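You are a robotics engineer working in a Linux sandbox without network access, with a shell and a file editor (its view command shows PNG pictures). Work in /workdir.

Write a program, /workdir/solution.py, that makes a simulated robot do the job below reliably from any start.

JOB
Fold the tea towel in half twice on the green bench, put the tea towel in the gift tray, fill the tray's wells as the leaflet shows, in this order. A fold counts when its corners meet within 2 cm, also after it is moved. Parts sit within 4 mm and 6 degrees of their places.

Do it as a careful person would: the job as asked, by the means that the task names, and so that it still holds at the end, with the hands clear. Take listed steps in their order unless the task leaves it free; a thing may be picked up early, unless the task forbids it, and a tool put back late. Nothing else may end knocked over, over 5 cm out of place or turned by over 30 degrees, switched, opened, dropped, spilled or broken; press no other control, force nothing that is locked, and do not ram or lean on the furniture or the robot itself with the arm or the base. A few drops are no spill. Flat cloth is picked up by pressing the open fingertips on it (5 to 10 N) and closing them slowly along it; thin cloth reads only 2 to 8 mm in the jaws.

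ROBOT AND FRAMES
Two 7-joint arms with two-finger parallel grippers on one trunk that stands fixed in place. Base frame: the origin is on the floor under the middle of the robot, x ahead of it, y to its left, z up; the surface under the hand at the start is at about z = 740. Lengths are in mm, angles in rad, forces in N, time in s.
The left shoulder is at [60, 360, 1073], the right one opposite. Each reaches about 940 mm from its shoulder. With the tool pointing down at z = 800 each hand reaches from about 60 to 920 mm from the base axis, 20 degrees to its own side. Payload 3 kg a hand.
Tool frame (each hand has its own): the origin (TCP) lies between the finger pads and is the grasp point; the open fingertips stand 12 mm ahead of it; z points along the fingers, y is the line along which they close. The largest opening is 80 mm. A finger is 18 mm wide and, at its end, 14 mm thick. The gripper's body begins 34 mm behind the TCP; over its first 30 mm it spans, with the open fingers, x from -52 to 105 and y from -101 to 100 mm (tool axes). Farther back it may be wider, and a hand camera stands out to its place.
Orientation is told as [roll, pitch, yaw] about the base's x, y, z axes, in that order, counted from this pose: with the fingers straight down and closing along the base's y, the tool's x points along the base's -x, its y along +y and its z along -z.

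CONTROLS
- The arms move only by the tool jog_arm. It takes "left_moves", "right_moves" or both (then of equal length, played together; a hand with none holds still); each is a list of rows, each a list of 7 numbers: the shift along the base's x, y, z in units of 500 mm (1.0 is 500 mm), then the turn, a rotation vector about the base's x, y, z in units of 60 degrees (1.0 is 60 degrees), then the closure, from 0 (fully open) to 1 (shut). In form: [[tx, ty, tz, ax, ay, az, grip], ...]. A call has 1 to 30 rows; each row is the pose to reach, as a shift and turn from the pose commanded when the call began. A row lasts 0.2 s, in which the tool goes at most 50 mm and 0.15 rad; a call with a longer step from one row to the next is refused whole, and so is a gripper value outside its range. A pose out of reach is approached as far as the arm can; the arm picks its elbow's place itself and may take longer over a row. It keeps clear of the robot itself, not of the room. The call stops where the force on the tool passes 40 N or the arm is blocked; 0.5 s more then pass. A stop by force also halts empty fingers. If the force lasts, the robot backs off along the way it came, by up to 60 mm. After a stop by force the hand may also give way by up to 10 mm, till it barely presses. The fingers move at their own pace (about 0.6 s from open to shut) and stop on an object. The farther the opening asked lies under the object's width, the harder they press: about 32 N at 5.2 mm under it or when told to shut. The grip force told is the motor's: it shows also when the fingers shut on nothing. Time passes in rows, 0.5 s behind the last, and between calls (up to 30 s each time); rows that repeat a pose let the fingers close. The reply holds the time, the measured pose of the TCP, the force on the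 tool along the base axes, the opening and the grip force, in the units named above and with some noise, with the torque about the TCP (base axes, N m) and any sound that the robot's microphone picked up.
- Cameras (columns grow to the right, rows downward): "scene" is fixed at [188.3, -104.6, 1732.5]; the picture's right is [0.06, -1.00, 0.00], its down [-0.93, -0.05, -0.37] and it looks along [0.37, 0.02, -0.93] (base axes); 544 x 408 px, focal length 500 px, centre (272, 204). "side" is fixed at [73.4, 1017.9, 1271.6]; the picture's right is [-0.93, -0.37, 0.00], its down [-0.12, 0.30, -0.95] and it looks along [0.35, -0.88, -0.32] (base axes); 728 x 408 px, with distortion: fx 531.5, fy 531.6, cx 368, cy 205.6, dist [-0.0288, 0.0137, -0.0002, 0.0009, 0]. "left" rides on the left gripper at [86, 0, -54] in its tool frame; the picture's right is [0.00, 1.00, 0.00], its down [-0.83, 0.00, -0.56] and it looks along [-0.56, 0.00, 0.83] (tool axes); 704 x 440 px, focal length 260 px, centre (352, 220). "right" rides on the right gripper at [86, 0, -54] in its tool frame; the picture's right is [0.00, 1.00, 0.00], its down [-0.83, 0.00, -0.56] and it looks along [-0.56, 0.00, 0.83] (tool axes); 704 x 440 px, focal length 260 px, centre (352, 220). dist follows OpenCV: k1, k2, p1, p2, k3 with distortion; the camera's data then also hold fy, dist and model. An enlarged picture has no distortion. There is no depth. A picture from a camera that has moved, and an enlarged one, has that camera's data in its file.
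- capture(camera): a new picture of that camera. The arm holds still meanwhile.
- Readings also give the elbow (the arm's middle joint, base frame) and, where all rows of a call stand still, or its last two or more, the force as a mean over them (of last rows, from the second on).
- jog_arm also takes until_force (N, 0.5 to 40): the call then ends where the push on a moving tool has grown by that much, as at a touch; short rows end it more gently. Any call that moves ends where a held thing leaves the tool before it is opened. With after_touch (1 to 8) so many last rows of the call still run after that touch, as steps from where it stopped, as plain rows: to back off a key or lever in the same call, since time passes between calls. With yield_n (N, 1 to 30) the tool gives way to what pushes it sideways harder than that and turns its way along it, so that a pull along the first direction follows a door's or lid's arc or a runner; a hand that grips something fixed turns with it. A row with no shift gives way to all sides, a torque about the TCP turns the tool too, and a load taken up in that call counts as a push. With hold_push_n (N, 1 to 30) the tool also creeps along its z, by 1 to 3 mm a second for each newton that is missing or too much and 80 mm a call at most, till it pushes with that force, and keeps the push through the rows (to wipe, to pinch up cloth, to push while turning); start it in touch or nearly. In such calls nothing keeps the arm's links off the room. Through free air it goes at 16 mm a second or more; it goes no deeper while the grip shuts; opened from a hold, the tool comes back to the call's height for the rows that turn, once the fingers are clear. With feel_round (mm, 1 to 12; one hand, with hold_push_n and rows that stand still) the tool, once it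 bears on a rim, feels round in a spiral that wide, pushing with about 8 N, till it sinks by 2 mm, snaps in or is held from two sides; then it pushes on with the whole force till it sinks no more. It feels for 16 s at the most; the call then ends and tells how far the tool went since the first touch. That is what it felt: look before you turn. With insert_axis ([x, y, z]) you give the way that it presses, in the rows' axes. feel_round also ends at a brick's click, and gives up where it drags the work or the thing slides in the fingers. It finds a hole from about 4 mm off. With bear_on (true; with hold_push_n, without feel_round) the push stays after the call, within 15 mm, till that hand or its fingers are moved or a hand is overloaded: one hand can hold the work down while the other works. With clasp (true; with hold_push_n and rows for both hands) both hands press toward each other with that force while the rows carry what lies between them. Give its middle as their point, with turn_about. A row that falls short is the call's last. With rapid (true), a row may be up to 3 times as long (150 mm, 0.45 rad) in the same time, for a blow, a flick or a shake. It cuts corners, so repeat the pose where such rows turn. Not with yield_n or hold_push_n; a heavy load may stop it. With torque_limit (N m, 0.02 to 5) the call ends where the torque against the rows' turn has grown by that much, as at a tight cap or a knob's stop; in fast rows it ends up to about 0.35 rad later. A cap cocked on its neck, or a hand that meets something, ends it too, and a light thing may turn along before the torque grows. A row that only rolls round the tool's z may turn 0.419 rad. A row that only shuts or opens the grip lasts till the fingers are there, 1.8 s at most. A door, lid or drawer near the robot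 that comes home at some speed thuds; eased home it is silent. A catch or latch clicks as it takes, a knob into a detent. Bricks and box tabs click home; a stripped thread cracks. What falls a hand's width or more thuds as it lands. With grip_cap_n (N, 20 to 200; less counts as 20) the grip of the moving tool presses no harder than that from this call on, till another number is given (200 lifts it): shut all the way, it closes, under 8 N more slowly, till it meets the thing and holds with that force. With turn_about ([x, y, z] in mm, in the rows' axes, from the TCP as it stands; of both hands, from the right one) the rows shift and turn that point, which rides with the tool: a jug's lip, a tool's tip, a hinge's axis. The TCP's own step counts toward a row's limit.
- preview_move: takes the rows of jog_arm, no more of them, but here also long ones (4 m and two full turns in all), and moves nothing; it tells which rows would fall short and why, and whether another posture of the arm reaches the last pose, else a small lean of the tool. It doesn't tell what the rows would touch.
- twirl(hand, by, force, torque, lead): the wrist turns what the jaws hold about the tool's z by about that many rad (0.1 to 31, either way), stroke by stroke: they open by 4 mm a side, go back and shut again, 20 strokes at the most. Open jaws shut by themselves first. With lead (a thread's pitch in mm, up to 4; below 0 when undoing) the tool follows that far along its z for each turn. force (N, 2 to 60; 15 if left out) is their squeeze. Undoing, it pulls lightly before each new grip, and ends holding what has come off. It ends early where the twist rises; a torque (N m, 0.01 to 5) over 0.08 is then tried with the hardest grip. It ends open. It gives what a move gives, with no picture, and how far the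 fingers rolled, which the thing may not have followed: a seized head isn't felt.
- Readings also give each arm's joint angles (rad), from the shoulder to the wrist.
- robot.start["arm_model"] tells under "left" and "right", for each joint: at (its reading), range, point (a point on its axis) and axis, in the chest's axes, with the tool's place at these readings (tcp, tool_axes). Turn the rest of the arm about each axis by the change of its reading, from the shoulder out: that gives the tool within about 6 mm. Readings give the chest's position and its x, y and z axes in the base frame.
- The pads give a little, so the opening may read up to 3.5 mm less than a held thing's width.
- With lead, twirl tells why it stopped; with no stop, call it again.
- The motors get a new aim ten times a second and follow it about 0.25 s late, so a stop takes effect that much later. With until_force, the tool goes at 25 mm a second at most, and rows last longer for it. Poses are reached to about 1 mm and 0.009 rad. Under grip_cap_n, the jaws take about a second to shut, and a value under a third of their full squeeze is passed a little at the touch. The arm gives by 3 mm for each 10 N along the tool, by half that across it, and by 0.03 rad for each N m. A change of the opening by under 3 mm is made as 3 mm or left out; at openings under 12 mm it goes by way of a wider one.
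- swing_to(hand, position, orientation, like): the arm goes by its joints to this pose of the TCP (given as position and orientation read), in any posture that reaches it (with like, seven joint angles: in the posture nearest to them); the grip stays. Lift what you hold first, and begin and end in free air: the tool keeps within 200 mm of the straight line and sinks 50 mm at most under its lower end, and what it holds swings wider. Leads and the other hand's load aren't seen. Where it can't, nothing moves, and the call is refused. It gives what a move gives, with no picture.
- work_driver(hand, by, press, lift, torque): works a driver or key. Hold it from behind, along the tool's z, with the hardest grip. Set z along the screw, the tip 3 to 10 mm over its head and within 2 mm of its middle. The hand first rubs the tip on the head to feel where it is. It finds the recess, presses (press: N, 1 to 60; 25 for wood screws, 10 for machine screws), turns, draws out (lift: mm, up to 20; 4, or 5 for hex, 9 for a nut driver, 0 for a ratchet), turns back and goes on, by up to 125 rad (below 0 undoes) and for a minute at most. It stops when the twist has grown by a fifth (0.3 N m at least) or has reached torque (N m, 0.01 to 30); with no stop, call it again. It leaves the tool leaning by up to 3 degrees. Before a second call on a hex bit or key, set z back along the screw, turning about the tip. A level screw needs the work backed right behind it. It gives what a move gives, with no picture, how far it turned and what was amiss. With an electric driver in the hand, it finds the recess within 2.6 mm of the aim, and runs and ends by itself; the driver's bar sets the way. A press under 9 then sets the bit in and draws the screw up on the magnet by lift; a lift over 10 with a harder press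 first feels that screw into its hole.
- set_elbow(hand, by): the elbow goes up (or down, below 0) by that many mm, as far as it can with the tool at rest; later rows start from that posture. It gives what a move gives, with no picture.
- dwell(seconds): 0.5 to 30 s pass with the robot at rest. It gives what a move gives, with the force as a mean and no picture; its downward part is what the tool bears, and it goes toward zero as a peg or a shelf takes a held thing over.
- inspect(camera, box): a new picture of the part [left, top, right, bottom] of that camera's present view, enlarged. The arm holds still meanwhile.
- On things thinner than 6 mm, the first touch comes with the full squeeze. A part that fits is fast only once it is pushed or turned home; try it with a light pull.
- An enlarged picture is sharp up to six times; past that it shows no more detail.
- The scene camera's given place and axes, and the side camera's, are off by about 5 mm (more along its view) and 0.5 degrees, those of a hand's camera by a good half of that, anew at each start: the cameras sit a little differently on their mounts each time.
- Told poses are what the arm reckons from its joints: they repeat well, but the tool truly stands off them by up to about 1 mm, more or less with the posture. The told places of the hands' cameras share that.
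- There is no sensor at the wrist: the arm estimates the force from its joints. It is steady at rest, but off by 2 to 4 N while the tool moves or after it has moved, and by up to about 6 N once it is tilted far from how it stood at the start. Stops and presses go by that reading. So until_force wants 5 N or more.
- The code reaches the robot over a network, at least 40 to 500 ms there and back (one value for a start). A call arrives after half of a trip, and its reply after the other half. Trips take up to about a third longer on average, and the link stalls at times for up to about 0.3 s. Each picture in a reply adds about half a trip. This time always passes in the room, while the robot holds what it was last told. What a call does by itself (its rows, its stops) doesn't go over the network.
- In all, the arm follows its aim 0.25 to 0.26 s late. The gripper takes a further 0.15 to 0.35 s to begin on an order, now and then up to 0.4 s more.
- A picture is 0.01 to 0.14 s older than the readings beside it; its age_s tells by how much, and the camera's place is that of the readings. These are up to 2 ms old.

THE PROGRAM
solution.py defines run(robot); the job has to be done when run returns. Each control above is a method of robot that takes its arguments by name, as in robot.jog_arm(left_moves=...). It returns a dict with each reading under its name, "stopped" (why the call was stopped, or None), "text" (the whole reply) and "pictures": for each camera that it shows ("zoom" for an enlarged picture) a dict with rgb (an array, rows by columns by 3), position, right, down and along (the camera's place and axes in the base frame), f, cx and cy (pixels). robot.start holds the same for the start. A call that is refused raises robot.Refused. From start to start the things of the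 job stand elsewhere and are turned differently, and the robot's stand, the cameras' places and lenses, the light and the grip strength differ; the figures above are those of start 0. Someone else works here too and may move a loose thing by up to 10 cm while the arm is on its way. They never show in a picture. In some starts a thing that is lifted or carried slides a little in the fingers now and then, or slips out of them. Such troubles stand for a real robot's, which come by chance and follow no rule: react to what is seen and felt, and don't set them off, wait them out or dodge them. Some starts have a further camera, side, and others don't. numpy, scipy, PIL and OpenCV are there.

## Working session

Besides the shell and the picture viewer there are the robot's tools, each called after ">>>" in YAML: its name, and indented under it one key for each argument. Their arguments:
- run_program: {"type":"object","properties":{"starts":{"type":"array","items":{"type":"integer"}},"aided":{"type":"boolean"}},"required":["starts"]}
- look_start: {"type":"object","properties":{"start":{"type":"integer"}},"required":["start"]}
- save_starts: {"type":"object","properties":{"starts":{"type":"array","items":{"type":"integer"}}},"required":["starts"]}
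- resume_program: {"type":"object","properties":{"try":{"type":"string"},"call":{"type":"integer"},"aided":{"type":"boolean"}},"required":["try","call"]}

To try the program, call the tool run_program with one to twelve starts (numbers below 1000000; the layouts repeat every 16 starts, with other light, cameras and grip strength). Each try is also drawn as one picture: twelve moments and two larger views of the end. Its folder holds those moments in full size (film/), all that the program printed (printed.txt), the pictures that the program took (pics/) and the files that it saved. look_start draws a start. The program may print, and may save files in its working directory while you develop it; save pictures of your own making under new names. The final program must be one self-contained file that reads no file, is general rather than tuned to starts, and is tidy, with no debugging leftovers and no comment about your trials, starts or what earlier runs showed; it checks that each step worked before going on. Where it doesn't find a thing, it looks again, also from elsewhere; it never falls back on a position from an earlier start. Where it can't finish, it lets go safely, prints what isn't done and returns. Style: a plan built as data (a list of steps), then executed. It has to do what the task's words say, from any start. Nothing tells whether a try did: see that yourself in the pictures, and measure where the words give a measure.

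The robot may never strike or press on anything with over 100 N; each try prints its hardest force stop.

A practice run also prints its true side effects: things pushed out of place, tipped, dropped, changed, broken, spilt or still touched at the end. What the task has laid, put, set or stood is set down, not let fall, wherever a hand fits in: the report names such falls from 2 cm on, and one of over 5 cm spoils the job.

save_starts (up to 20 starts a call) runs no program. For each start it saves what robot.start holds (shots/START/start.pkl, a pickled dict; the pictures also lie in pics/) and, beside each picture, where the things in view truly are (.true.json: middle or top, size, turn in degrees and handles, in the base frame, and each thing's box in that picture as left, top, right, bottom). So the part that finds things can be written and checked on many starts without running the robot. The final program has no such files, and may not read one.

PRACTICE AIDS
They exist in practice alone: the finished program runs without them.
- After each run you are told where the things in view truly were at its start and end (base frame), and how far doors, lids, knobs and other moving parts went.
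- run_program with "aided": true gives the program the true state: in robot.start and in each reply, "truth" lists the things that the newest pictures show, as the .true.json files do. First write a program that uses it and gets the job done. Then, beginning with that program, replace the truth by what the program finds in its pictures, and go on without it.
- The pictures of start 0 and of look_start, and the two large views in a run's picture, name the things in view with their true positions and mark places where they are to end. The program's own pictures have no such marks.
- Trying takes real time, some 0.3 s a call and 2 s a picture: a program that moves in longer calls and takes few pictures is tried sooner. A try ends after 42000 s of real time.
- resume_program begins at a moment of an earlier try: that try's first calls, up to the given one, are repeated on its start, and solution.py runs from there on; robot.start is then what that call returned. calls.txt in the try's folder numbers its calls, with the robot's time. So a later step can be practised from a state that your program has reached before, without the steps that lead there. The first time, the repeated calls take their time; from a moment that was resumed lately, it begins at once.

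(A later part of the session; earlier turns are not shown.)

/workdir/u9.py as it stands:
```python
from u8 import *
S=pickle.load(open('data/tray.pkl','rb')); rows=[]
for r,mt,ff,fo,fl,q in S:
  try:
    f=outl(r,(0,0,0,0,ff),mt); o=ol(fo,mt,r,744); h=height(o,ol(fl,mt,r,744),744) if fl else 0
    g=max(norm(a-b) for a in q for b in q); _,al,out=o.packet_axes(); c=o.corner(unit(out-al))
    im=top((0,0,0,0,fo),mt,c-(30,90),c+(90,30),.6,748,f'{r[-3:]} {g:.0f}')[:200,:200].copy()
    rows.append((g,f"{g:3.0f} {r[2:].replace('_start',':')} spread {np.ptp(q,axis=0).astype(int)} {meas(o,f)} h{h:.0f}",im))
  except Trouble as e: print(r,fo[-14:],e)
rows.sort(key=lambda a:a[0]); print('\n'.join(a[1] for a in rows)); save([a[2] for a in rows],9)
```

```bash
cd /workdir; (python3 u6.py > /tmp/u6.txt &  python3 u9.py > /tmp/u9.txt; wait); cat /tmp/u6.txt; echo; cat /tmp/u9.txt
```

```text
208.3 C    n330 331x232 rot  1 |rot   7 w175,170 l230 sh  -1,  6 near[-12  11] far[-10  36]
208.4 C    n330 335x234 rot  1 |rot   6 w168,163 l233 sh  -1, -3 near[ -9 -11] far[-8 13]
208.6 C    n330 334x233 rot  0 |rot   1 w184,182 l229 sh   1,  4 near[ 0 29] far[-8 31]
210.0 C    n430 333x231 rot  0 |rot   9 w170,168 l234 sh  -3,  4 near[-8  2] far[-14  31]
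212.0 C    n230 333x231 rot  1 |rot   3 w175,161 l229 sh   3,  8 near[6 9] far[-2 10]
212.1 C    n230 332x234 rot  1 |rot   5 w176,173 l227 sh  -4,  4 near[-4 13] far[-12  27]
219.0 C    n430 334x230 rot -0 |rot   4 w168,165 l232 sh  -2, -1 near[-8  4] far[-10  21]
219.1 C    n430 334x231 rot  0 |rot  16 w169,169 l222 sh  -8,  3 near[ 5 17] far[-1 78]
221.0 C    n330 332x232 rot  1 |rot   3 w172,165 l226 sh  -1,  4 near[4 3] far[2 3]
223.0 C    n330 332x230 rot  0 |rot   2 w177,172 l224 sh  -2,  4 near[-4 19] far[-8 31]
227.0 C    n430 332x232 rot  0 |rot   8 w169,167 l236 sh  -3,  2 near[-7 -3] far[-14  31]
227.1 C    n430 332x232 rot  0 |rot   5 w173,166 l226 sh   2,  2 near[-4  5] far[-4 20]
227.2 C    n430 332x232 rot  0 |rot   6 w176,171 l222 sh  -4,  9 near[-2 25] far[-12  45]
228.2 C    n230 338x232 rot  1 |rot  -0 w173,168 l225 sh -10, -7 near[ 6 -5] far[ 0 -5]
229.0 C    n380 330x229 rot -1 |rot   8 w170,168 l228 sh  -4,  3 near[-6  6] far[-7 42]
230.1 C    n330 331x235 rot  0 |rot   3 w173,169 l227 sh   0,  3 near[-2  6] far[-4 16]
208.7 H    n330 336x234 rot  1 |rot  11 w171,172 l233 sh  -3, -2 near[-12  -3] far[-10  42]
230.3 H    n330 335x234 rot  1 |rot   9 w167,170 l235 sh  -1, -4 near[-13  -3] far[-16  31]
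208.1 R    n330 333x236 rot  0 |
208.2 R    n330 336x236 rot  0 |
211.0 R    n430 331x230 rot  1 |
215.0 R    n280 328x229 rot -0 |
215.1 R    n280 332x231 rot  0 |
217.0 R    n430 332x232 rot  0 |
224.0 R    n330 331x230 rot  0 |
226.1 R    n430 333x234 rot  0 |
226.2 R    n430 331x232 rot  0 |
228.0 R    n230 333x232 rot  0 |
228.1 R    n230 334x232 rot  1 |
230.0 R    n330 334x236 rot  1 |
230.2 R    n330 336x233 rot  2 |
208.5 S    n330 333x232 rot  0 |rot   8 w171,165 l226 sh  11, -5 near[-7 -2] far[-13  27]
226.0 S    n430 334x231 rot  0 |rot   6 w167,162 l250 sh  16, -2 near[-26   7] far[-16  33]
208.0 T    n330 336x234 rot  1 |rot   9 w166,165 l227 sh   2, -1 near[-8 -6] far[-8 30] | rot   5 w167,176 l235 sh  11,  8
217.1 T    n430 332x232 rot -1 |rot   7 w165,167 l228 sh   3, -5 near[-11   9] far[-14  34] | rot  -0 w149,162 l226 sh   4,-11
208.8 ok   n330 335x234 rot  1 |rot  10 w168,172 l234 sh  -4, -1 near[-12  -5] far[-13  40] | rot  -0 w161,162 l238 sh   4, -1
209.0 ok   n330 332x231 rot  1 |rot   8 w168,168 l226 sh  -5,  3 near[-3  7] far[-8 34] | rot  -0 w172,158 l232 sh  -1,  3
211.1 ok   n430 330x231 rot  1 |rot   6 w171,165 l227 sh  -3,  2 near[-7  0] far[-9 17] | rot   6 w166,170 l231 sh   0, -1
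214.0 ok   n330 335x234 rot  0 |rot   9 w167,170 l229 sh  -3, -6 near[-7  5] far[-6 45] | rot   1 w169,163 l235 sh   1, -6
215.2 ok   n280 330x232 rot  0 |rot   4 w168,165 l223 sh  -4, -4 near[ 0 17] far[-8 23] | rot   2 w167,162 l232 sh   0, -6
216.0 ok   n380 333x234 rot  0 |rot   8 w166,165 l229 sh  -3, -2 near[-5 -5] far[-10  26] | rot  -0 w161,155 l229 sh   1, -2
218.0 ok   n280 330x231 rot  0 |rot   6 w168,170 l231 sh  -3, -0 near[-6  6] far[-9 29] | rot   2 w166,162 l233 sh  -1, -4
213.0 ok   n380 328x230 rot  0 |rot   8 w168,166 l226 sh  -3,  3 near[-5  6] far[-4 35] | rot   1 w172,143 l233 sh  -2,  5
220.0 ok   n280 330x232 rot  0 |rot   4 w170,167 l224 sh  -1,  5 near[-3  0] far[-2  6] | rot   3 w173,159 l230 sh   1,  7
221.1 ok   n330 332x234 rot  0 |rot   1 w169,163 l223 sh   1,  3 near[-5  3] far[-9 -4] | rot   2 w169,160 l231 sh   1,  7
222.0 ok   n380 330x230 rot  0 |rot   2 w168,169 l230 sh  -1, -2 near[ 2 15] far[-1 28] | rot   3 w164,161 l232 sh  -2, -5
223.1 ok   n330 330x231 rot  0 |rot   2 w169,162 l226 sh  -0,  1 near[-2  5] far[-6 13] | rot   5 w150,172 l237 sh   4,  4
225.0 ok   n330 331x235 rot  0 |rot   7 w169,166 l228 sh  -4,  0 near[-1  2] far[-4 27] | rot   8 w169,169 l233 sh  -1,  4
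227.3 ok   n430 331x232 rot  0 |rot   4 w172,162 l232 sh  -3,  5 near[-8  8] far[0 2] | rot   2 w167,160 l238 sh   3,  4
217.2 ok23 n430 332x231 rot  0 |rot   9 w171,166 l230 sh  -4,  5 near[-12  11] far[-16  37] | rot  -0 w159,159 l236 sh   2,  3
224.1 ok25 n330 330x232 rot -1 |rot  12 w165,165 l227 sh  -2, -4 near[ 0 -7] far[-10  41] | rot   2 w161,159 l237 sh   8, -6

163_start127 /500_right.png the towel is not in view
163_start131 /544_right.png the towel is not in view
163_start133 /284_right.png the towel is not in view
163_start135 /315_right.png the towel is not in view
163_start135 /632_right.png the towel is not in view
163_start137 /492_right.png the towel is not in view
163_start138 /337_right.png the towel is not in view
163_start139 /312_right.png the towel is not in view
163_start140 /317_right.png the towel is not in view
163_start142 /673_right.png the towel is not in view
165_start154 /360_right.png the towel is not in view
165_start156 /584_right.png the towel is not in view
165_start158 /421_right.png the towel is not in view
165_start161 /290_right.png the towel is not in view
165_start162 /360_right.png the towel is not in view
165_start163 /342_right.png the towel is not in view
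165_start167 /362_right.png the towel is not in view
166_start117 /302_right.png the towel is not in view
166_start133 /303_right.png the towel is not in view
166_start157 /387_right.png the towel is not in view
166_start161 /318_right.png the towel is not in view
166_start163 /384_right.png the towel is not in view
  6 5:158 spread [3 5 6] rot   4 w170,165 l230 sh   0, -2 h10
  7 6:157 spread [6 2 6] rot  -1 w162,162 l233 sh  -0, -8 h10
  8 6:161 spread [2 6 7] rot  -0 w166,155 l229 sh  -2, -2 h12
 10 3:139 spread [ 3 10  6] rot   8 w142,154 l232 sh  -0, -3 h0
 11 4:138 spread [ 3  7 10] rot   1 w168,159 l230 sh   1, -2 h13
 11 5:156 spread [8 6 6] rot   3 w165,153 l235 sh  -1, -5 h9
 12 5:161 spread [7 9 7] rot   3 w166,159 l237 sh  -3, -2 h12
 12 3:135 spread [ 8 11 10] rot   5 w172,159 l234 sh   3,  2 h0
 13 9:222 spread [9 4 9] rot   3 w164,161 l232 sh  -2, -5 h10
 14 6:117 spread [ 2 13 10] rot   5 w171,167 l230 sh   0,  5 h10
 14 9:225 spread [ 9 12  9] rot   8 w169,169 l233 sh  -1,  4 h12
 15 9:213 spread [ 7 12 11] rot   1 w172,143 l233 sh  -2,  5 h12
 15 9:221 spread [ 4 13 11] rot   2 w169,160 l231 sh   1,  7 h14
 15 3:138 spread [11  8 10] rot   5 w168,167 l232 sh   4,  4 h0
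 16 5:154 spread [ 3  4 15] rot   3 w167,160 l231 sh  -2, -2 h14
 16 3:133 spread [13 10  8] rot  -6 w159,149 l231 sh   7, -5 h0
 16 9:220 spread [ 5 14  9] rot   3 w173,159 l230 sh   1,  7 h12
 16 5:163 spread [ 7 12 10] rot   2 w175,167 l239 sh  -0,  6 h15
 17 3:142 spread [ 3  4 17] rot   0 w164,163 l228 sh   1, -5 h0
 17 4:132 spread [13 17  6] rot   7 w175,164 l236 sh   6,  8 h13
 17 4:144 spread [14 11  8] rot   6 w168,161 l237 sh   9,  5 h12
 17 9:223 spread [13 13 11] rot   5 w150,172 l237 sh   4,  4 h11
 18 9:227 spread [11 14  9] rot   2 w167,160 l238 sh   3,  4 h16
 19 3:135 spread [ 8 10 17] rot  -1 w173,160 l230 sh   1,  5 h0
 20 5:162 spread [15 16 10] rot   4 w172,163 l237 sh  -1,  3 h13
 22 3:131 spread [12 10 18] rot   7 w167,170 l233 sh   5,  8 h0
 23 5:167 spread [ 5 16 17] rot   6 w148,164 l233 sh   1, -2 h13
 24 3:137 spread [11 11 21] rot   7 w165,165 l236 sh   5,  6 h0
 25 9:224 spread [18 11 13] rot   2 w161,159 l237 sh   8, -6 h14
 25 3:127 spread [20 18  6] rot   6 w174,168 l245 sh  14,  5 h0
 25 6:163 spread [13 21  6] rot  -0 w164,155 l240 sh   1,  1 h8
 41 6:133 spread [14 38 13] rot   3 w184,166 l231 sh  -1,  9 h12
 53 4:133 spread [12 50 12] rot   3 w194,170 l229 sh  -5, 17 h12
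 68 4:142 spread [13 67  5] rot   2 w185,171 l224 sh -11,-10 h10
```

```bash
cd /workdir; ls runs/169_start226 runs/169_start226/film; head -1 runs/169_start226/printed.txt; sed -n 24,75p runs/169_start226/calls.txt | tr '\n' ';'; echo; grep -l -E "(flask|tin|cup) is not between|stand the .*held thing left|no pocket flask|no tea tin|no copper" runs/*/printed.txt runs/*/*.log runs/*/log.txt 2>/dev/null | tr '\n' ' '
```

```text
runs/169_start226:
calls.txt
film
film.png
pics
printed.txt
solution.py

runs/169_start226/film:
00_0s.png
01_52s.png
02_136s.png
03_237s.png
04_384s.png
05_604s.png
06_924s.png
07_1140s.png
08_1408s.png
09_1739s.png
10_2376s.png
11_2752s.png
Could not stand the parts clear of the folding place: the right hand stayed 121 mm short: stopped in row 18 (right hand): the held thing left the tool; the commanded pose is now the measured one.
24 40.8 s capture;25 42.5 s jog_arm;26 47.5 s jog_arm;27 51.7 s jog_arm;28 51.8 s capture;29 54.2 s jog_arm;30 54.3 s capture;31 57.1 s jog_arm;32 57.2 s capture;33 59.6 s jog_arm;34 59.7 s capture;35 62.1 s jog_arm;36 62.2 s capture;37 69.4 s jog_arm;38 71.4 s jog_arm;39 71.4 s capture;40 72.8 s jog_arm;41 74.8 s jog_arm;42 76.5 s jog_arm;43 80.9 s jog_arm;44 82.2 s jog_arm;45 83.4 s jog_arm;46 85.0 s jog_arm;47 85.8 s jog_arm;48 86.9 s jog_arm;49 87.9 s jog_arm;50 89.5 s jog_arm;51 91.9 s jog_arm;52 93.7 s swing_to;53 95.3 s jog_arm;54 100.4 s jog_arm;55 102.4 s jog_arm;56 102.4 s capture;57 104.9 s jog_arm;58 105.0 s capture;59 107.8 s jog_arm;60 107.9 s capture;61 110.3 s jog_arm;62 110.4 s capture;63 112.9 s jog_arm;64 112.9 s capture;65 118.3 s jog_arm;66 118.4 s capture;67 124.2 s jog_arm;68 124.3 s capture;69 128.6 s jog_arm;70 128.7 s capture;71 136.2 s jog_arm;72 136.3 s capture;73 144.8 s jog_arm;74 144.8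 s capture;75 150.8 s jog_arm;
runs/167_start208/printed.txt runs/167_start213/printed.txt runs/167_start218/printed.txt runs/169_start213/printed.txt runs/169_start226/printed.txt runs/169_start227/printed.txt runs/059_start14/log.txt runs/059_start2/log.txt runs/059_start5/log.txt runs/062_start41/log.txt runs/062_start44/log.txt runs/062_start46/log.txt runs/062_start47/log.txt runs/067_start58/log.txt runs/107_start61/log.txt runs/107_start63/log.txt runs/107_start64/log.txt runs/120_start84/log.txt runs/135_start85/log.txt runs/135_start94/log.txt runs/159_start108/log.txt runs/159_start109/log.txt runs/162_start118/log.txt runs/162_start122/log.txt runs/164_start148/log.txt runs/165_start158/log.txt runs/165_start159/log.txt runs/166_start121/log.txt 
```

```bash
cd /workdir; cat src/b_see.py; cat mk.sh; ls src; cat dev.py | cut -c1-220
```

```text
# ---------------------------------------------------------------- pictures

class Picture:
    """A hand camera's picture, with colours measured against the bench's green."""

    def __init__(self, data, opening=80.0, cast=None, mount=np.zeros(6)):
        self.told = np.array([data[key] for key in ('position', 'right', 'down', 'along')], float)
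        self.remount(mount)
        self.f, self.centre = float(data['f']), vec(data['cx'], data['cy'])
        self.rgb = np.asarray(data['rgb'])[..., :3]
        red, green, blue = np.log(cv2.GaussianBlur(self.rgb.astype(np.float32), (0, 0), 0.7) + 5).T
        self.colours = np.stack([(red + green + blue) / 3, green - (red + blue) / 2, blue - red]).T.copy()
        bench = (np.abs(self.colours[..., 1] - 0.21) < 0.08) & (np.abs(self.colours[..., 2] + 0.05) < 0.25)
        if cast is None or bench.mean() > 0.15:
            cast = np.median(self.colours[bench], axis=0) - vec(0, 0.21, 0) if bench.any() else vec(4.6, 0, 0)
        self.cast = cast
        self.colours -= cast.astype(np.float32)
        rows, columns = np.indices(self.rgb.shape[:2])
        side, low = np.abs(columns - self.centre[0]) / self.f, (rows - self.centre[1]) / self.f
        fingers = (low > 0.27) & (side > opening / 200 - 0.04) & (side < opening / 200 + 0.8 * low)
        self.clear = (~fingers & (low < 0.78)).astype(np.float32)

    def remount(self, mount):
        """Corrects the camera's told place by a shift and a turn in its own axes."""
        self.position = self.told[0] + mount[:3] @ self.told[1:]
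        self.axes = Rotation.from_rotvec(mount[3:]).as_matrix() @ self.told[1:]

    def pixels(self, points):
        seen = (np.asarray(points, float) - self.position) @ self.axes.T
        return self.centre + self.f * seen[..., :2] / np.maximum(seen[..., 2:], 1e-3)

    def on_level(self, pixels, z):
        rays = (np.asarray(pixels, float) - self.centre) / self.f @ self.axes[:2] + self.axes[2]
        return (self.position + rays * (z - self.position[2]) / rays[..., 2:])[..., :2]

    def sample(self, xy, z):
        """Lightness, greenness, blueness and visibility at a 2-d array of places."""
        points = np.concatenate([xy, np.broadcast_to(z, xy.shape[:-1])[..., None]], axis=-1)
        at = np.clip(self.pixels(points) - 0.5, -9999, 9999).astype(np.float32)
        colours = cv2.remap(self.colours, at, None, cv2.INTER_LINEAR)
        return (*colours.transpose(2, 0, 1), cv2.remap(self.clear, at, None, cv2.INTER_LINEAR) > 0.99)


class TopView:
    """A picture redrawn as seen from straight above, on one level."""

    def __init__(self, picture, low, high, z=BENCH + 2, step=2.0):
        self.low, self.step, self.eye = np.asarray(low, float), step, picture.position
        self.xy = np.stack(np.meshgrid(np.arange(low[0], high[0], step),
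                                       np.arange(low[1], high[1], step), indexing='ij'), axis=-1)
        self.light, self.green, self.blue, self.seen = picture.sample(self.xy, z)

    def disc(self, radius):
        size = 2 * max(1, round(radius / self.step)) + 1
        return cv2.getStructuringElement(cv2.MORPH_ELLIPSE, (size, size))

    def grow(self, mask, by):
        change = cv2.dilate if by > 0 else cv2.erode
        return change(mask.astype(np.uint8), self.disc(abs(by))) > 0

    def at(self, layer, xy):
        index = np.round((np.asarray(xy) - self.low) / self.step).astype(int)
        index = np.clip(index, 0, np.array(layer.shape) - 1)
        return layer[index[..., 0], index[..., 1]]

    def highest(self, layer, radius):
        return cv2.dilate(layer, self.disc(radius))

    def easiest_track(self, toil, start, end):
        """The places along the way from start to end over which the least toil adds up."""
        index = np.arange(toil.size).reshape(toil.shape)
        places = self.xy.reshape(-1, 2)
        here = np.repeat(index[:-1, 1:-1].ravel(), 4)
        there = here + np.resize([1, toil.shape[1] - 1, toil.shape[1], toil.shape[1] + 1], len(here))
        costs = np.linalg.norm(places[here] - places[there], axis=1) * (toil.flat[here] + toil.flat[there])
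        _, onwards = dijkstra(sparse.csr_matrix((costs, (here, there)), shape=(toil.size, toil.size)),
                              directed=False, indices=self.at(index, end), return_predecessors=True)
        track = [self.at(index, start)]
        while onwards[track[-1]] >= 0:
            track.append(onwards[track[-1]])
        return np.array([start, *ndimage.gaussian_filter1d(places[track], 2, axis=0)[1:-1], end])

    def bench(self):
        return self.seen & (np.abs(self.green - 0.21) < 0.09) & (np.abs(self.blue) < 0.2)

    def circles(self, radius):
        """How much of a circle's edge shows around each place: 1 for all the way round."""
        edges = sum((ndimage.sobel(layer, 0) + 1j * ndimage.sobel(layer, 1)) ** 2
                    for layer in (self.light, 2 * self.green, self.blue)) / (8 * self.step) ** 2
        edges *= self.seen / (np.abs(edges) + 0.02 ** 2)
        steps = np.arange(-round(radius / self.step) - 3, round(radius / self.step) + 4) * self.step
        offsets = steps[:, None] + 1j * steps
        ring = np.exp(-((np.abs(offsets) - radius) / self.step) ** 2)
        return signal.fftconvolve(edges, ring / ring.sum() * np.exp(-2j * np.angle(offsets)), 'same').real

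    def share(self, mask, radius):
        """The part of a disc around each place that the mask covers."""
        disc = self.disc(radius).astype(np.float32)
        return cv2.filter2D(mask.astype(np.float32), -1, disc / disc.sum())

    def towel(self):
        """The largest patch that is not green and is crossed by blue stripes."""
        plain = self.seen & (self.green < 0.105) & (self.blue > -0.4)
        white = ndimage.minimum_filter(np.where(plain, self.blue, 9), round(30 / self.step))
        stripes = plain & (self.blue > 0.06) & (self.blue > white + 0.14) & (white < 0.08)
        stripes = self.grow(self.grow(stripes, -1), 1)
        woven = self.grow(self.grow(stripes, 32), -8)
        patches, count = ndimage.label(self.grow(self.grow(plain & woven, -2), 2))
        if not count:
            return patches > 0
        best = np.argmax(ndimage.sum(stripes, patches, range(1, count + 1))) + 1
        return ndimage.binary_fill_holes(self.grow(self.grow(patches == best, 4), -4))


def find_bench(pictures):
    """The x of the bench's near edge and the y of its left and right edges."""
    views = [TopView(p, (100, -1000), (1000, 1000), BENCH, 4.0) for p in pictures]
    patches, count = ndimage.label(views[0].grow(np.any([v.bench() for v in views], axis=0), -4))
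    if not count:
        raise Trouble('the green bench is not in view')
    top = patches == np.argmax(np.bincount(patches.ravel())[1:]) + 1
    x, y = views[0].xy[:, 0, 0], views[0].xy[0, :, 1]
    near = np.median(x[top.argmax(axis=0)][top.any(axis=0)]) + 8
    front = top[(x > near + 20) & (x < near + 250)]
    return near, np.median(y[::-1][front[:, ::-1].argmax(axis=1)]) - 4, np.median(y[front.argmax(axis=1)]) + 2


def find_mount(sightings, z):
    """The camera's correction that makes all sightings (picture, pixel) of each mark agree."""
    def misfit(mount):
        gaps = [mount / np.repeat([8.0, 0.015], 3)]
        for mark in sightings:
            for picture, _ in mark:
                picture.remount(mount)
            places = np.array([picture.on_level(pixel, z) for picture, pixel in mark])
            gaps.append((places - places.mean(axis=0)).ravel())
        return np.concatenate(gaps)

    return optimize.least_squares(misfit, np.zeros(6), x_scale=np.repeat([1, 0.002], 3), loss='soft_l1').x
#!/bin/bash
cd /workdir; cat src/[a-y]_*.py exp/dbg.py exp/common.py exp/zig.py exp/$1.py > solution.py; python -m pyflakes solution.py 2>/dev/null || python -m py_compile solution.py; date
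a_base.py
b_see.py
c_parts.py
d_cloth.py
e_cell.py
f_job.py
g_fold.py
h_pack.py
i_plan.py
import glob,re,os,sys,json
from common import load_pic, sheet, truth
import numpy as np, cv2
for f in sorted(glob.glob('/workdir/src/[a-y]_*.py')): exec(compile(open(f).read(),f,'exec'))
def pics(run,name=''):
    return [f for f in sorted(glob.glob(f'/workdir/runs/{run}/pics/*.png')) if name in os.path.basename(f)]
def P(f,opening=80): return Picture(load_pic(f),opening)
def rgb_top(p,v,z=742):
    at=(p.pixels(np.dstack([v.xy,np.full(v.xy.shape[:2],z)]))-0.5).clip(-9999,9999).astype(np.float32)
    return cv2.remap(np.ascontiguousarray(p.rgb),at,None,cv2.INTER_LINEAR)
def outline(im,m,c=(255,0,0)):
    im=np.ascontiguousarray(im); cs,_=cv2.findContours(m.astype(np.uint8),cv2.RETR_LIST,cv2.CHAIN_APPROX_NONE); cv2.drawContours(im,cs,-1,c,1); return im
def mark(im,v,xy,c=(255,255,0),r=3):
    i=(np.asarray(xy)[:2]-v.low)/v.step; cv2.circle(im,(int(round(i[1])),int(round(i[0]))),int(r),c,1)
def up(im,text=''):
    im=np.ascontiguousarray(im[::-1,::-1]); cv2.putText(im,text,(3,14),0,0.45,(255,255,0)); return im
def tr(s,name): return [t for t in truth(s%16) if t['name']==name]
def pic_at(r,c):
    L=[l.split() for l in open(f'/workdir/runs/{r}/log.txt') if l[0].isdigit()]
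    caps=[int(l[0]) for l in L if l[1] in('capture','inspect')]
    return pics(r)[caps.index(int(c))-len(caps)]
def bench_of(r):
    t=tr(int(r.split('start')[1]),'green bench')[0]['top']; return t[0]-365,t[1]
def dpics(s,run='028'):
    return [f for f in sorted(glob.glob(f'/workdir/data/{run}_start{s}/pics/*.png')) if not os.path.basename(f).startswith('000')]
DS=[1,2,3,5,7,8,10,11,12,14]
def caps(r,pat,a=0,b=1e9): return [int(l.split()[0]) for l in open(f'/workdir/runs/{r}/log.txt') if l[0].isdigit() and 'capture' in l and pat in l and a<=int(l.split()[0])<=b]
def surveys(r):
    c=caps(r,'take_stock>survey'); return np.split(c,np.nonzero(np.diff(c)>4)[0]+1)
```

```bash
cd /workdir; grep -H -E "(flask|tin|cup) is not between|stand the .*held thing left|no pocket flask|no tea tin|no copper" runs/1[0-9][0-9]_*/printed.txt runs/1[0-9][0-9]_*/log.txt | sed -E 's/runs\///; s/\/(printed|log).txt//; s/Could not stand the //; s/; the commanded.*//; s/the right hand stayed//; s/\(right hand\): the held thing left the tool/LEFT/' | cut -c1-150 | uniq | head -50; python3 - <<'E'
import cv2,numpy as np,glob
d='runs/169_start226/'; f=sorted(glob.glob(d+'pics/*_right.png'),key=lambda s:int(s.split('/')[-1].split('_')[0])); print([x.split('/')[-1][:3] for x in f[:40]])
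ims=[cv2.resize(cv2.imread(x),(704,440)) for x in (d+'film/01_52s.png',d+'film/02_136s.png',f[17],f[18])]
cv2.imwrite('v/a.png',np.vstack([np.hstack(ims[:2]),np.hstack(ims[2:])]))
E
```

```text
167_start208:parts clear of the folding place: the copper cup is not between the fingers.
167_start213:parts clear of the folding place: the tea tin is not between the fingers.
167_start218:parts clear of the folding place: the tea tin is not between the fingers.
169_start213:copper cup in well 4: the copper cup is not between the fingers.
169_start226:parts clear of the folding place:  121 mm short: stopped in row 18 LEFT
169_start227:parts clear of the folding place: the tea tin is not between the fingers.
107_start61:## #381 916s tea tin in well 2: no tea tin stands on the bench.
107_start61:## #410 987s tea tin in well 2: no tea tin stands on the bench.
107_start61:## #439 1056s tea tin in well 2: no tea tin stands on the bench.
107_start61:## #468 1126s tea tin in well 2: no tea tin stands on the bench.
107_start61:## #497 1197s tea tin in well 2: no tea tin stands on the bench.
107_start63:## #517 1200s copper cup in well 4: the copper cup is not between the fingers.
107_start64:## #467 1173s pocket flask in well 1: no pocket flask stands on the bench.
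107_start64:## #522 1293s pocket flask in well 1: no pocket flask stands on the bench.
120_start84:## #44 86s parts clear of the folding place:  515 mm short: stopped in row 6 LEFT
135_start85:## #64 151s parts clear of the folding place: the copper cup is not between the fingers.
135_start94:## #110 211s parts clear of the folding place: the copper cup is not between the fingers.
159_start108:## #44 86s parts clear of the folding place: the tea tin is not between the fingers.
159_start109:## #42 87s parts clear of the folding place: the tea tin is not between the fingers.
162_start118:## #537 1288s pocket flask in well 1: the pocket flask is not between the fingers.
162_start118:## #718 1659s copper cup in well 3: the copper cup is not between the fingers.
162_start122:## #595 1506s copper cup in well 4: the copper cup is not between the fingers.
164_start148:## #67 134s CRASH clear_bench    self.packer.set_aside(relief, itertools.filterfalse(self.is_aside, relief.parts), self.is_in_the_way)   
165_start158:## #465 1128s copper cup in well 3: the copper cup is not between the fingers.
165_start159:## #91 174s parts clear of the folding place: the copper cup is not between the fingers.
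166_start121:## #43 99s parts clear of the folding place:  77 mm short: stopped in row 19 LEFT
['000', '003', '009', '011', '014', '016', '019', '023', '025', '028', '030', '036', '038', '041', '043', '046', '050', '072', '074', '077', '079', '081', '084', '086', '089', '092', '095', '097', '100', '102', '107', '121', '124', '126', '128', '130', '133', '135', '137', '140']
```

View /workdir/v/a.png

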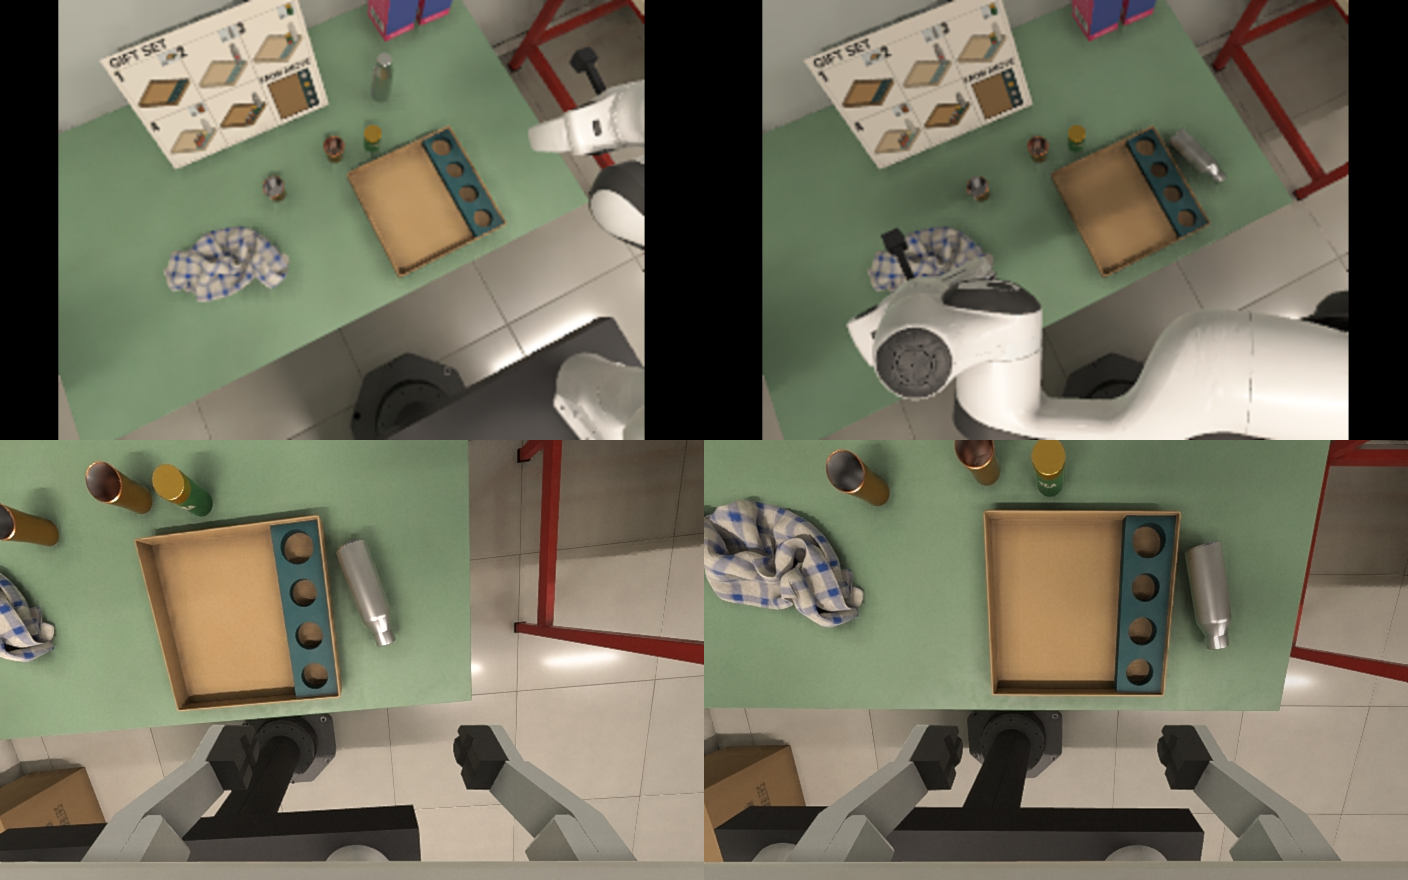

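```bash
cd /workdir; cat u7.py | cut -c1-250; python3 u7.py | cut -c1-170 | head -50
```

```text
import glob,re,numpy as np,sys
def calls(d):
    L=open(d+'/log.txt').read().split('\n'); cor=None; out=[]
    for i,l in enumerate(L[:-1]):
        if not l or not l[0].isdigit(): continue
        if L[i+1].startswith('      ['): cor=np.array([m.split() for m in re.findall(r'\[([^\]]*)\]',L[i+1])],float)
        m=re.search(r'\| r \[([^\]]*)\] F\[([^\]]*)\] w([\d.]*)',l)
        out.append((l.split()[2] if len(l.split())>2 else '',cor,np.array(m[1].split(),float) if m else None,float(m[3]) if m else 0))
    return out
if __name__=='__main__':
  for d in sorted(sum((glob.glob(f'runs/{p}_*') for p in sys.argv[1:]),[])):
    C=calls(d)
    for i,c in enumerate(C):
        if c[0].endswith('rake>press>touch_down') and 'rake' not in C[i-1][0]:
            q=C[i-1][1]; k=np.argsort(q[:,1]); o=sorted(k[2:],key=lambda j:q[j,2])+sorted(k[:2],key=lambda j:-q[j,2]); q=q[o]
            S=C[i:i+22]; f=lambda s,n=0:[x for x in S if x[0].endswith(s)][n]
            try: st=[f('take_side>rake'),f('fold_again>follow',0),f('fold_again>follow',1),f('fold_again>follow',2),f('stroke_down>rise')]
            except IndexError: continue
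            g=lambda v:','.join(f'{x:.0f}' for x in v)
            print(d[7:].replace('_start',':'),f'w{st[0][3]:4}','bot',g([s[1][o[0],1]-q[0,1] for s in st]),'| in jaws y',g(st[0][1][o[2:],1]-st[0][2][1]),'z',g(st[0][1][o[2:],2]-st[0][2][2]),'| laid',g(st[3][1][o[2:],1]-q[0,1]),'end',g(st[4][1][o[2:],
```

```bash
cd /workdir; tail -1 u7.py | cut -c230-; python3 u7.py 163 164 165 166 | sed -E 's/\| in jaws y [^|]*//' | cut -c1-110 | head -64
```

```text
nd',g(st[4][1][o[2:],1]-st[4][1][o[0],1]))
3:127 w 6.7 bot -8,-10,-11,-9,-5 | laid -5,-16 end 11,1
3:128 w 3.4 bot -7,-7,-1,2,0 | laid 9,-2 end 20,6
3:128 w 8.4 bot -4,-4,-4,-4,-5 | laid -4,-22 end 1,-7
3:130 w 4.0 bot -4,-5,-7,-7,-13 | laid -5,-22 end 4,-3
3:131 w 4.2 bot -5,-5,-5,-5,-8 | laid -19,-22 end 3,-6
3:132 w 2.9 bot -9,-10,-10,-9,5 | laid -32,-209 end -26,-204
3:132 w 4.5 bot -3,-4,-3,-3,3 | laid -16,-16 end -3,-5
3:133 w11.8 bot -4,-4,-5,-5,-10 | laid -2,-173 end 5,24
3:135 w 5.3 bot -4,-6,-6,-6,-2 | laid -20,-21 end 3,-5
3:135 w 8.3 bot -5,-5,-3,-2,2 | laid -8,-14 end 3,-3
3:137 w 3.1 bot -5,-5,-4,-4,-11 | laid -23,-25 end -4,-11
3:138 w 4.9 bot -2,-2,-3,-2,-7 | laid -3,-14 end 1,0
3:139 w 5.1 bot -3,-4,-3,-3,-5 | laid -8,-23 end -3,-11
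3:139 w11.5 bot -6,-6,-6,-6,-10 | laid -6,-216 end 2,-204
3:140 w 4.4 bot -5,-5,-6,-6,-4 | laid -3,-5 end 8,6
3:142 w 1.9 bot -5,-6,-5,-5,-11 | laid -1,-24 end 6,-9
3:142 w 2.9 bot -1,-1,0,0,-6 | laid 4,-19 end 6,-9
3:142 w 3.8 bot -5,-6,-2,-3,-6 | laid -9,-17 end 1,-10
3:142 w 4.3 bot -5,-5,-6,-6,-2 | laid -8,-22 end 3,2
4:132 w 5.1 bot -2,-3,-4,-4,-4 | laid 0,-14 end 6,-2
4:133 w 3.4 bot -10,-10,-9,-9,-12 | laid 17,-20 end 37,2
4:138 w 4.9 bot -4,-5,-6,-6,-5 | laid -1,-7 end 6,3
4:142 w 3.4 bot -13,-13,-5,-5,39 | laid 2,-24 end 0,-40
4:144 w 4.1 bot -5,-5,-7,-7,-7 | laid -6,-10 end 10,4
5:152 w 3.9 bot -6,-6,-6,-6,-9 | laid -7,-15 end 4,0
5:153 w 5.4 bot -2,-3,-2,-2,-5 | laid -8,-11 end -3,-8
5:154 w 4.8 bot -5,-5,-5,-4,-8 | laid -6,-19 end 6,-1
5:156 w 5.4 bot -4,-4,-4,-3,-8 | laid -2,-10 end 1,-6
5:158 w 5.1 bot -5,-5,-5,-4,-7 | laid -1,-9 end 7,2
5:159 w 5.3 bot -10,-10,-10,-10,-10 | laid -12,-13 end 9,4
5:161 w 4.5 bot -4,-5,-5,-5,-8 | laid -4,-14 end 4,-7
5:162 w 5.8 bot -3,-6,-6,-6,-7 | laid -7,-13 end 5,-5
5:163 w 8.4 bot -2,-2,-1,-1,-3 | laid -4,-17 end 3,-6
5:167 w 5.0 bot -6,-7,-1,-1,-6 | laid -12,-26 end -1,-14
6:117 w 4.6 bot -4,-5,-5,-6,-1 | laid -7,-16 end 4,-4
6:133 w 3.4 bot -14,-14,-7,-6,-6 | laid 10,-11 end 29,4
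6:157 w 3.0 bot -7,-8,-6,-6,-10 | laid -4,-8 end 2,3
6:161 w 4.8 bot 0,-2,-3,-2,-3 | laid 0,-9 end 9,-1
6:162 w11.7 bot -4,-5,-5,-5,-10 | laid -10,-211 end -6,-199
6:163 w 3.1 bot 0,0,2,3,2 | laid 9,-15 end 7,-6
6:167 w12.2 bot -2,-2,-2,-2,-7 | laid -11,-190 end -6,-164
```

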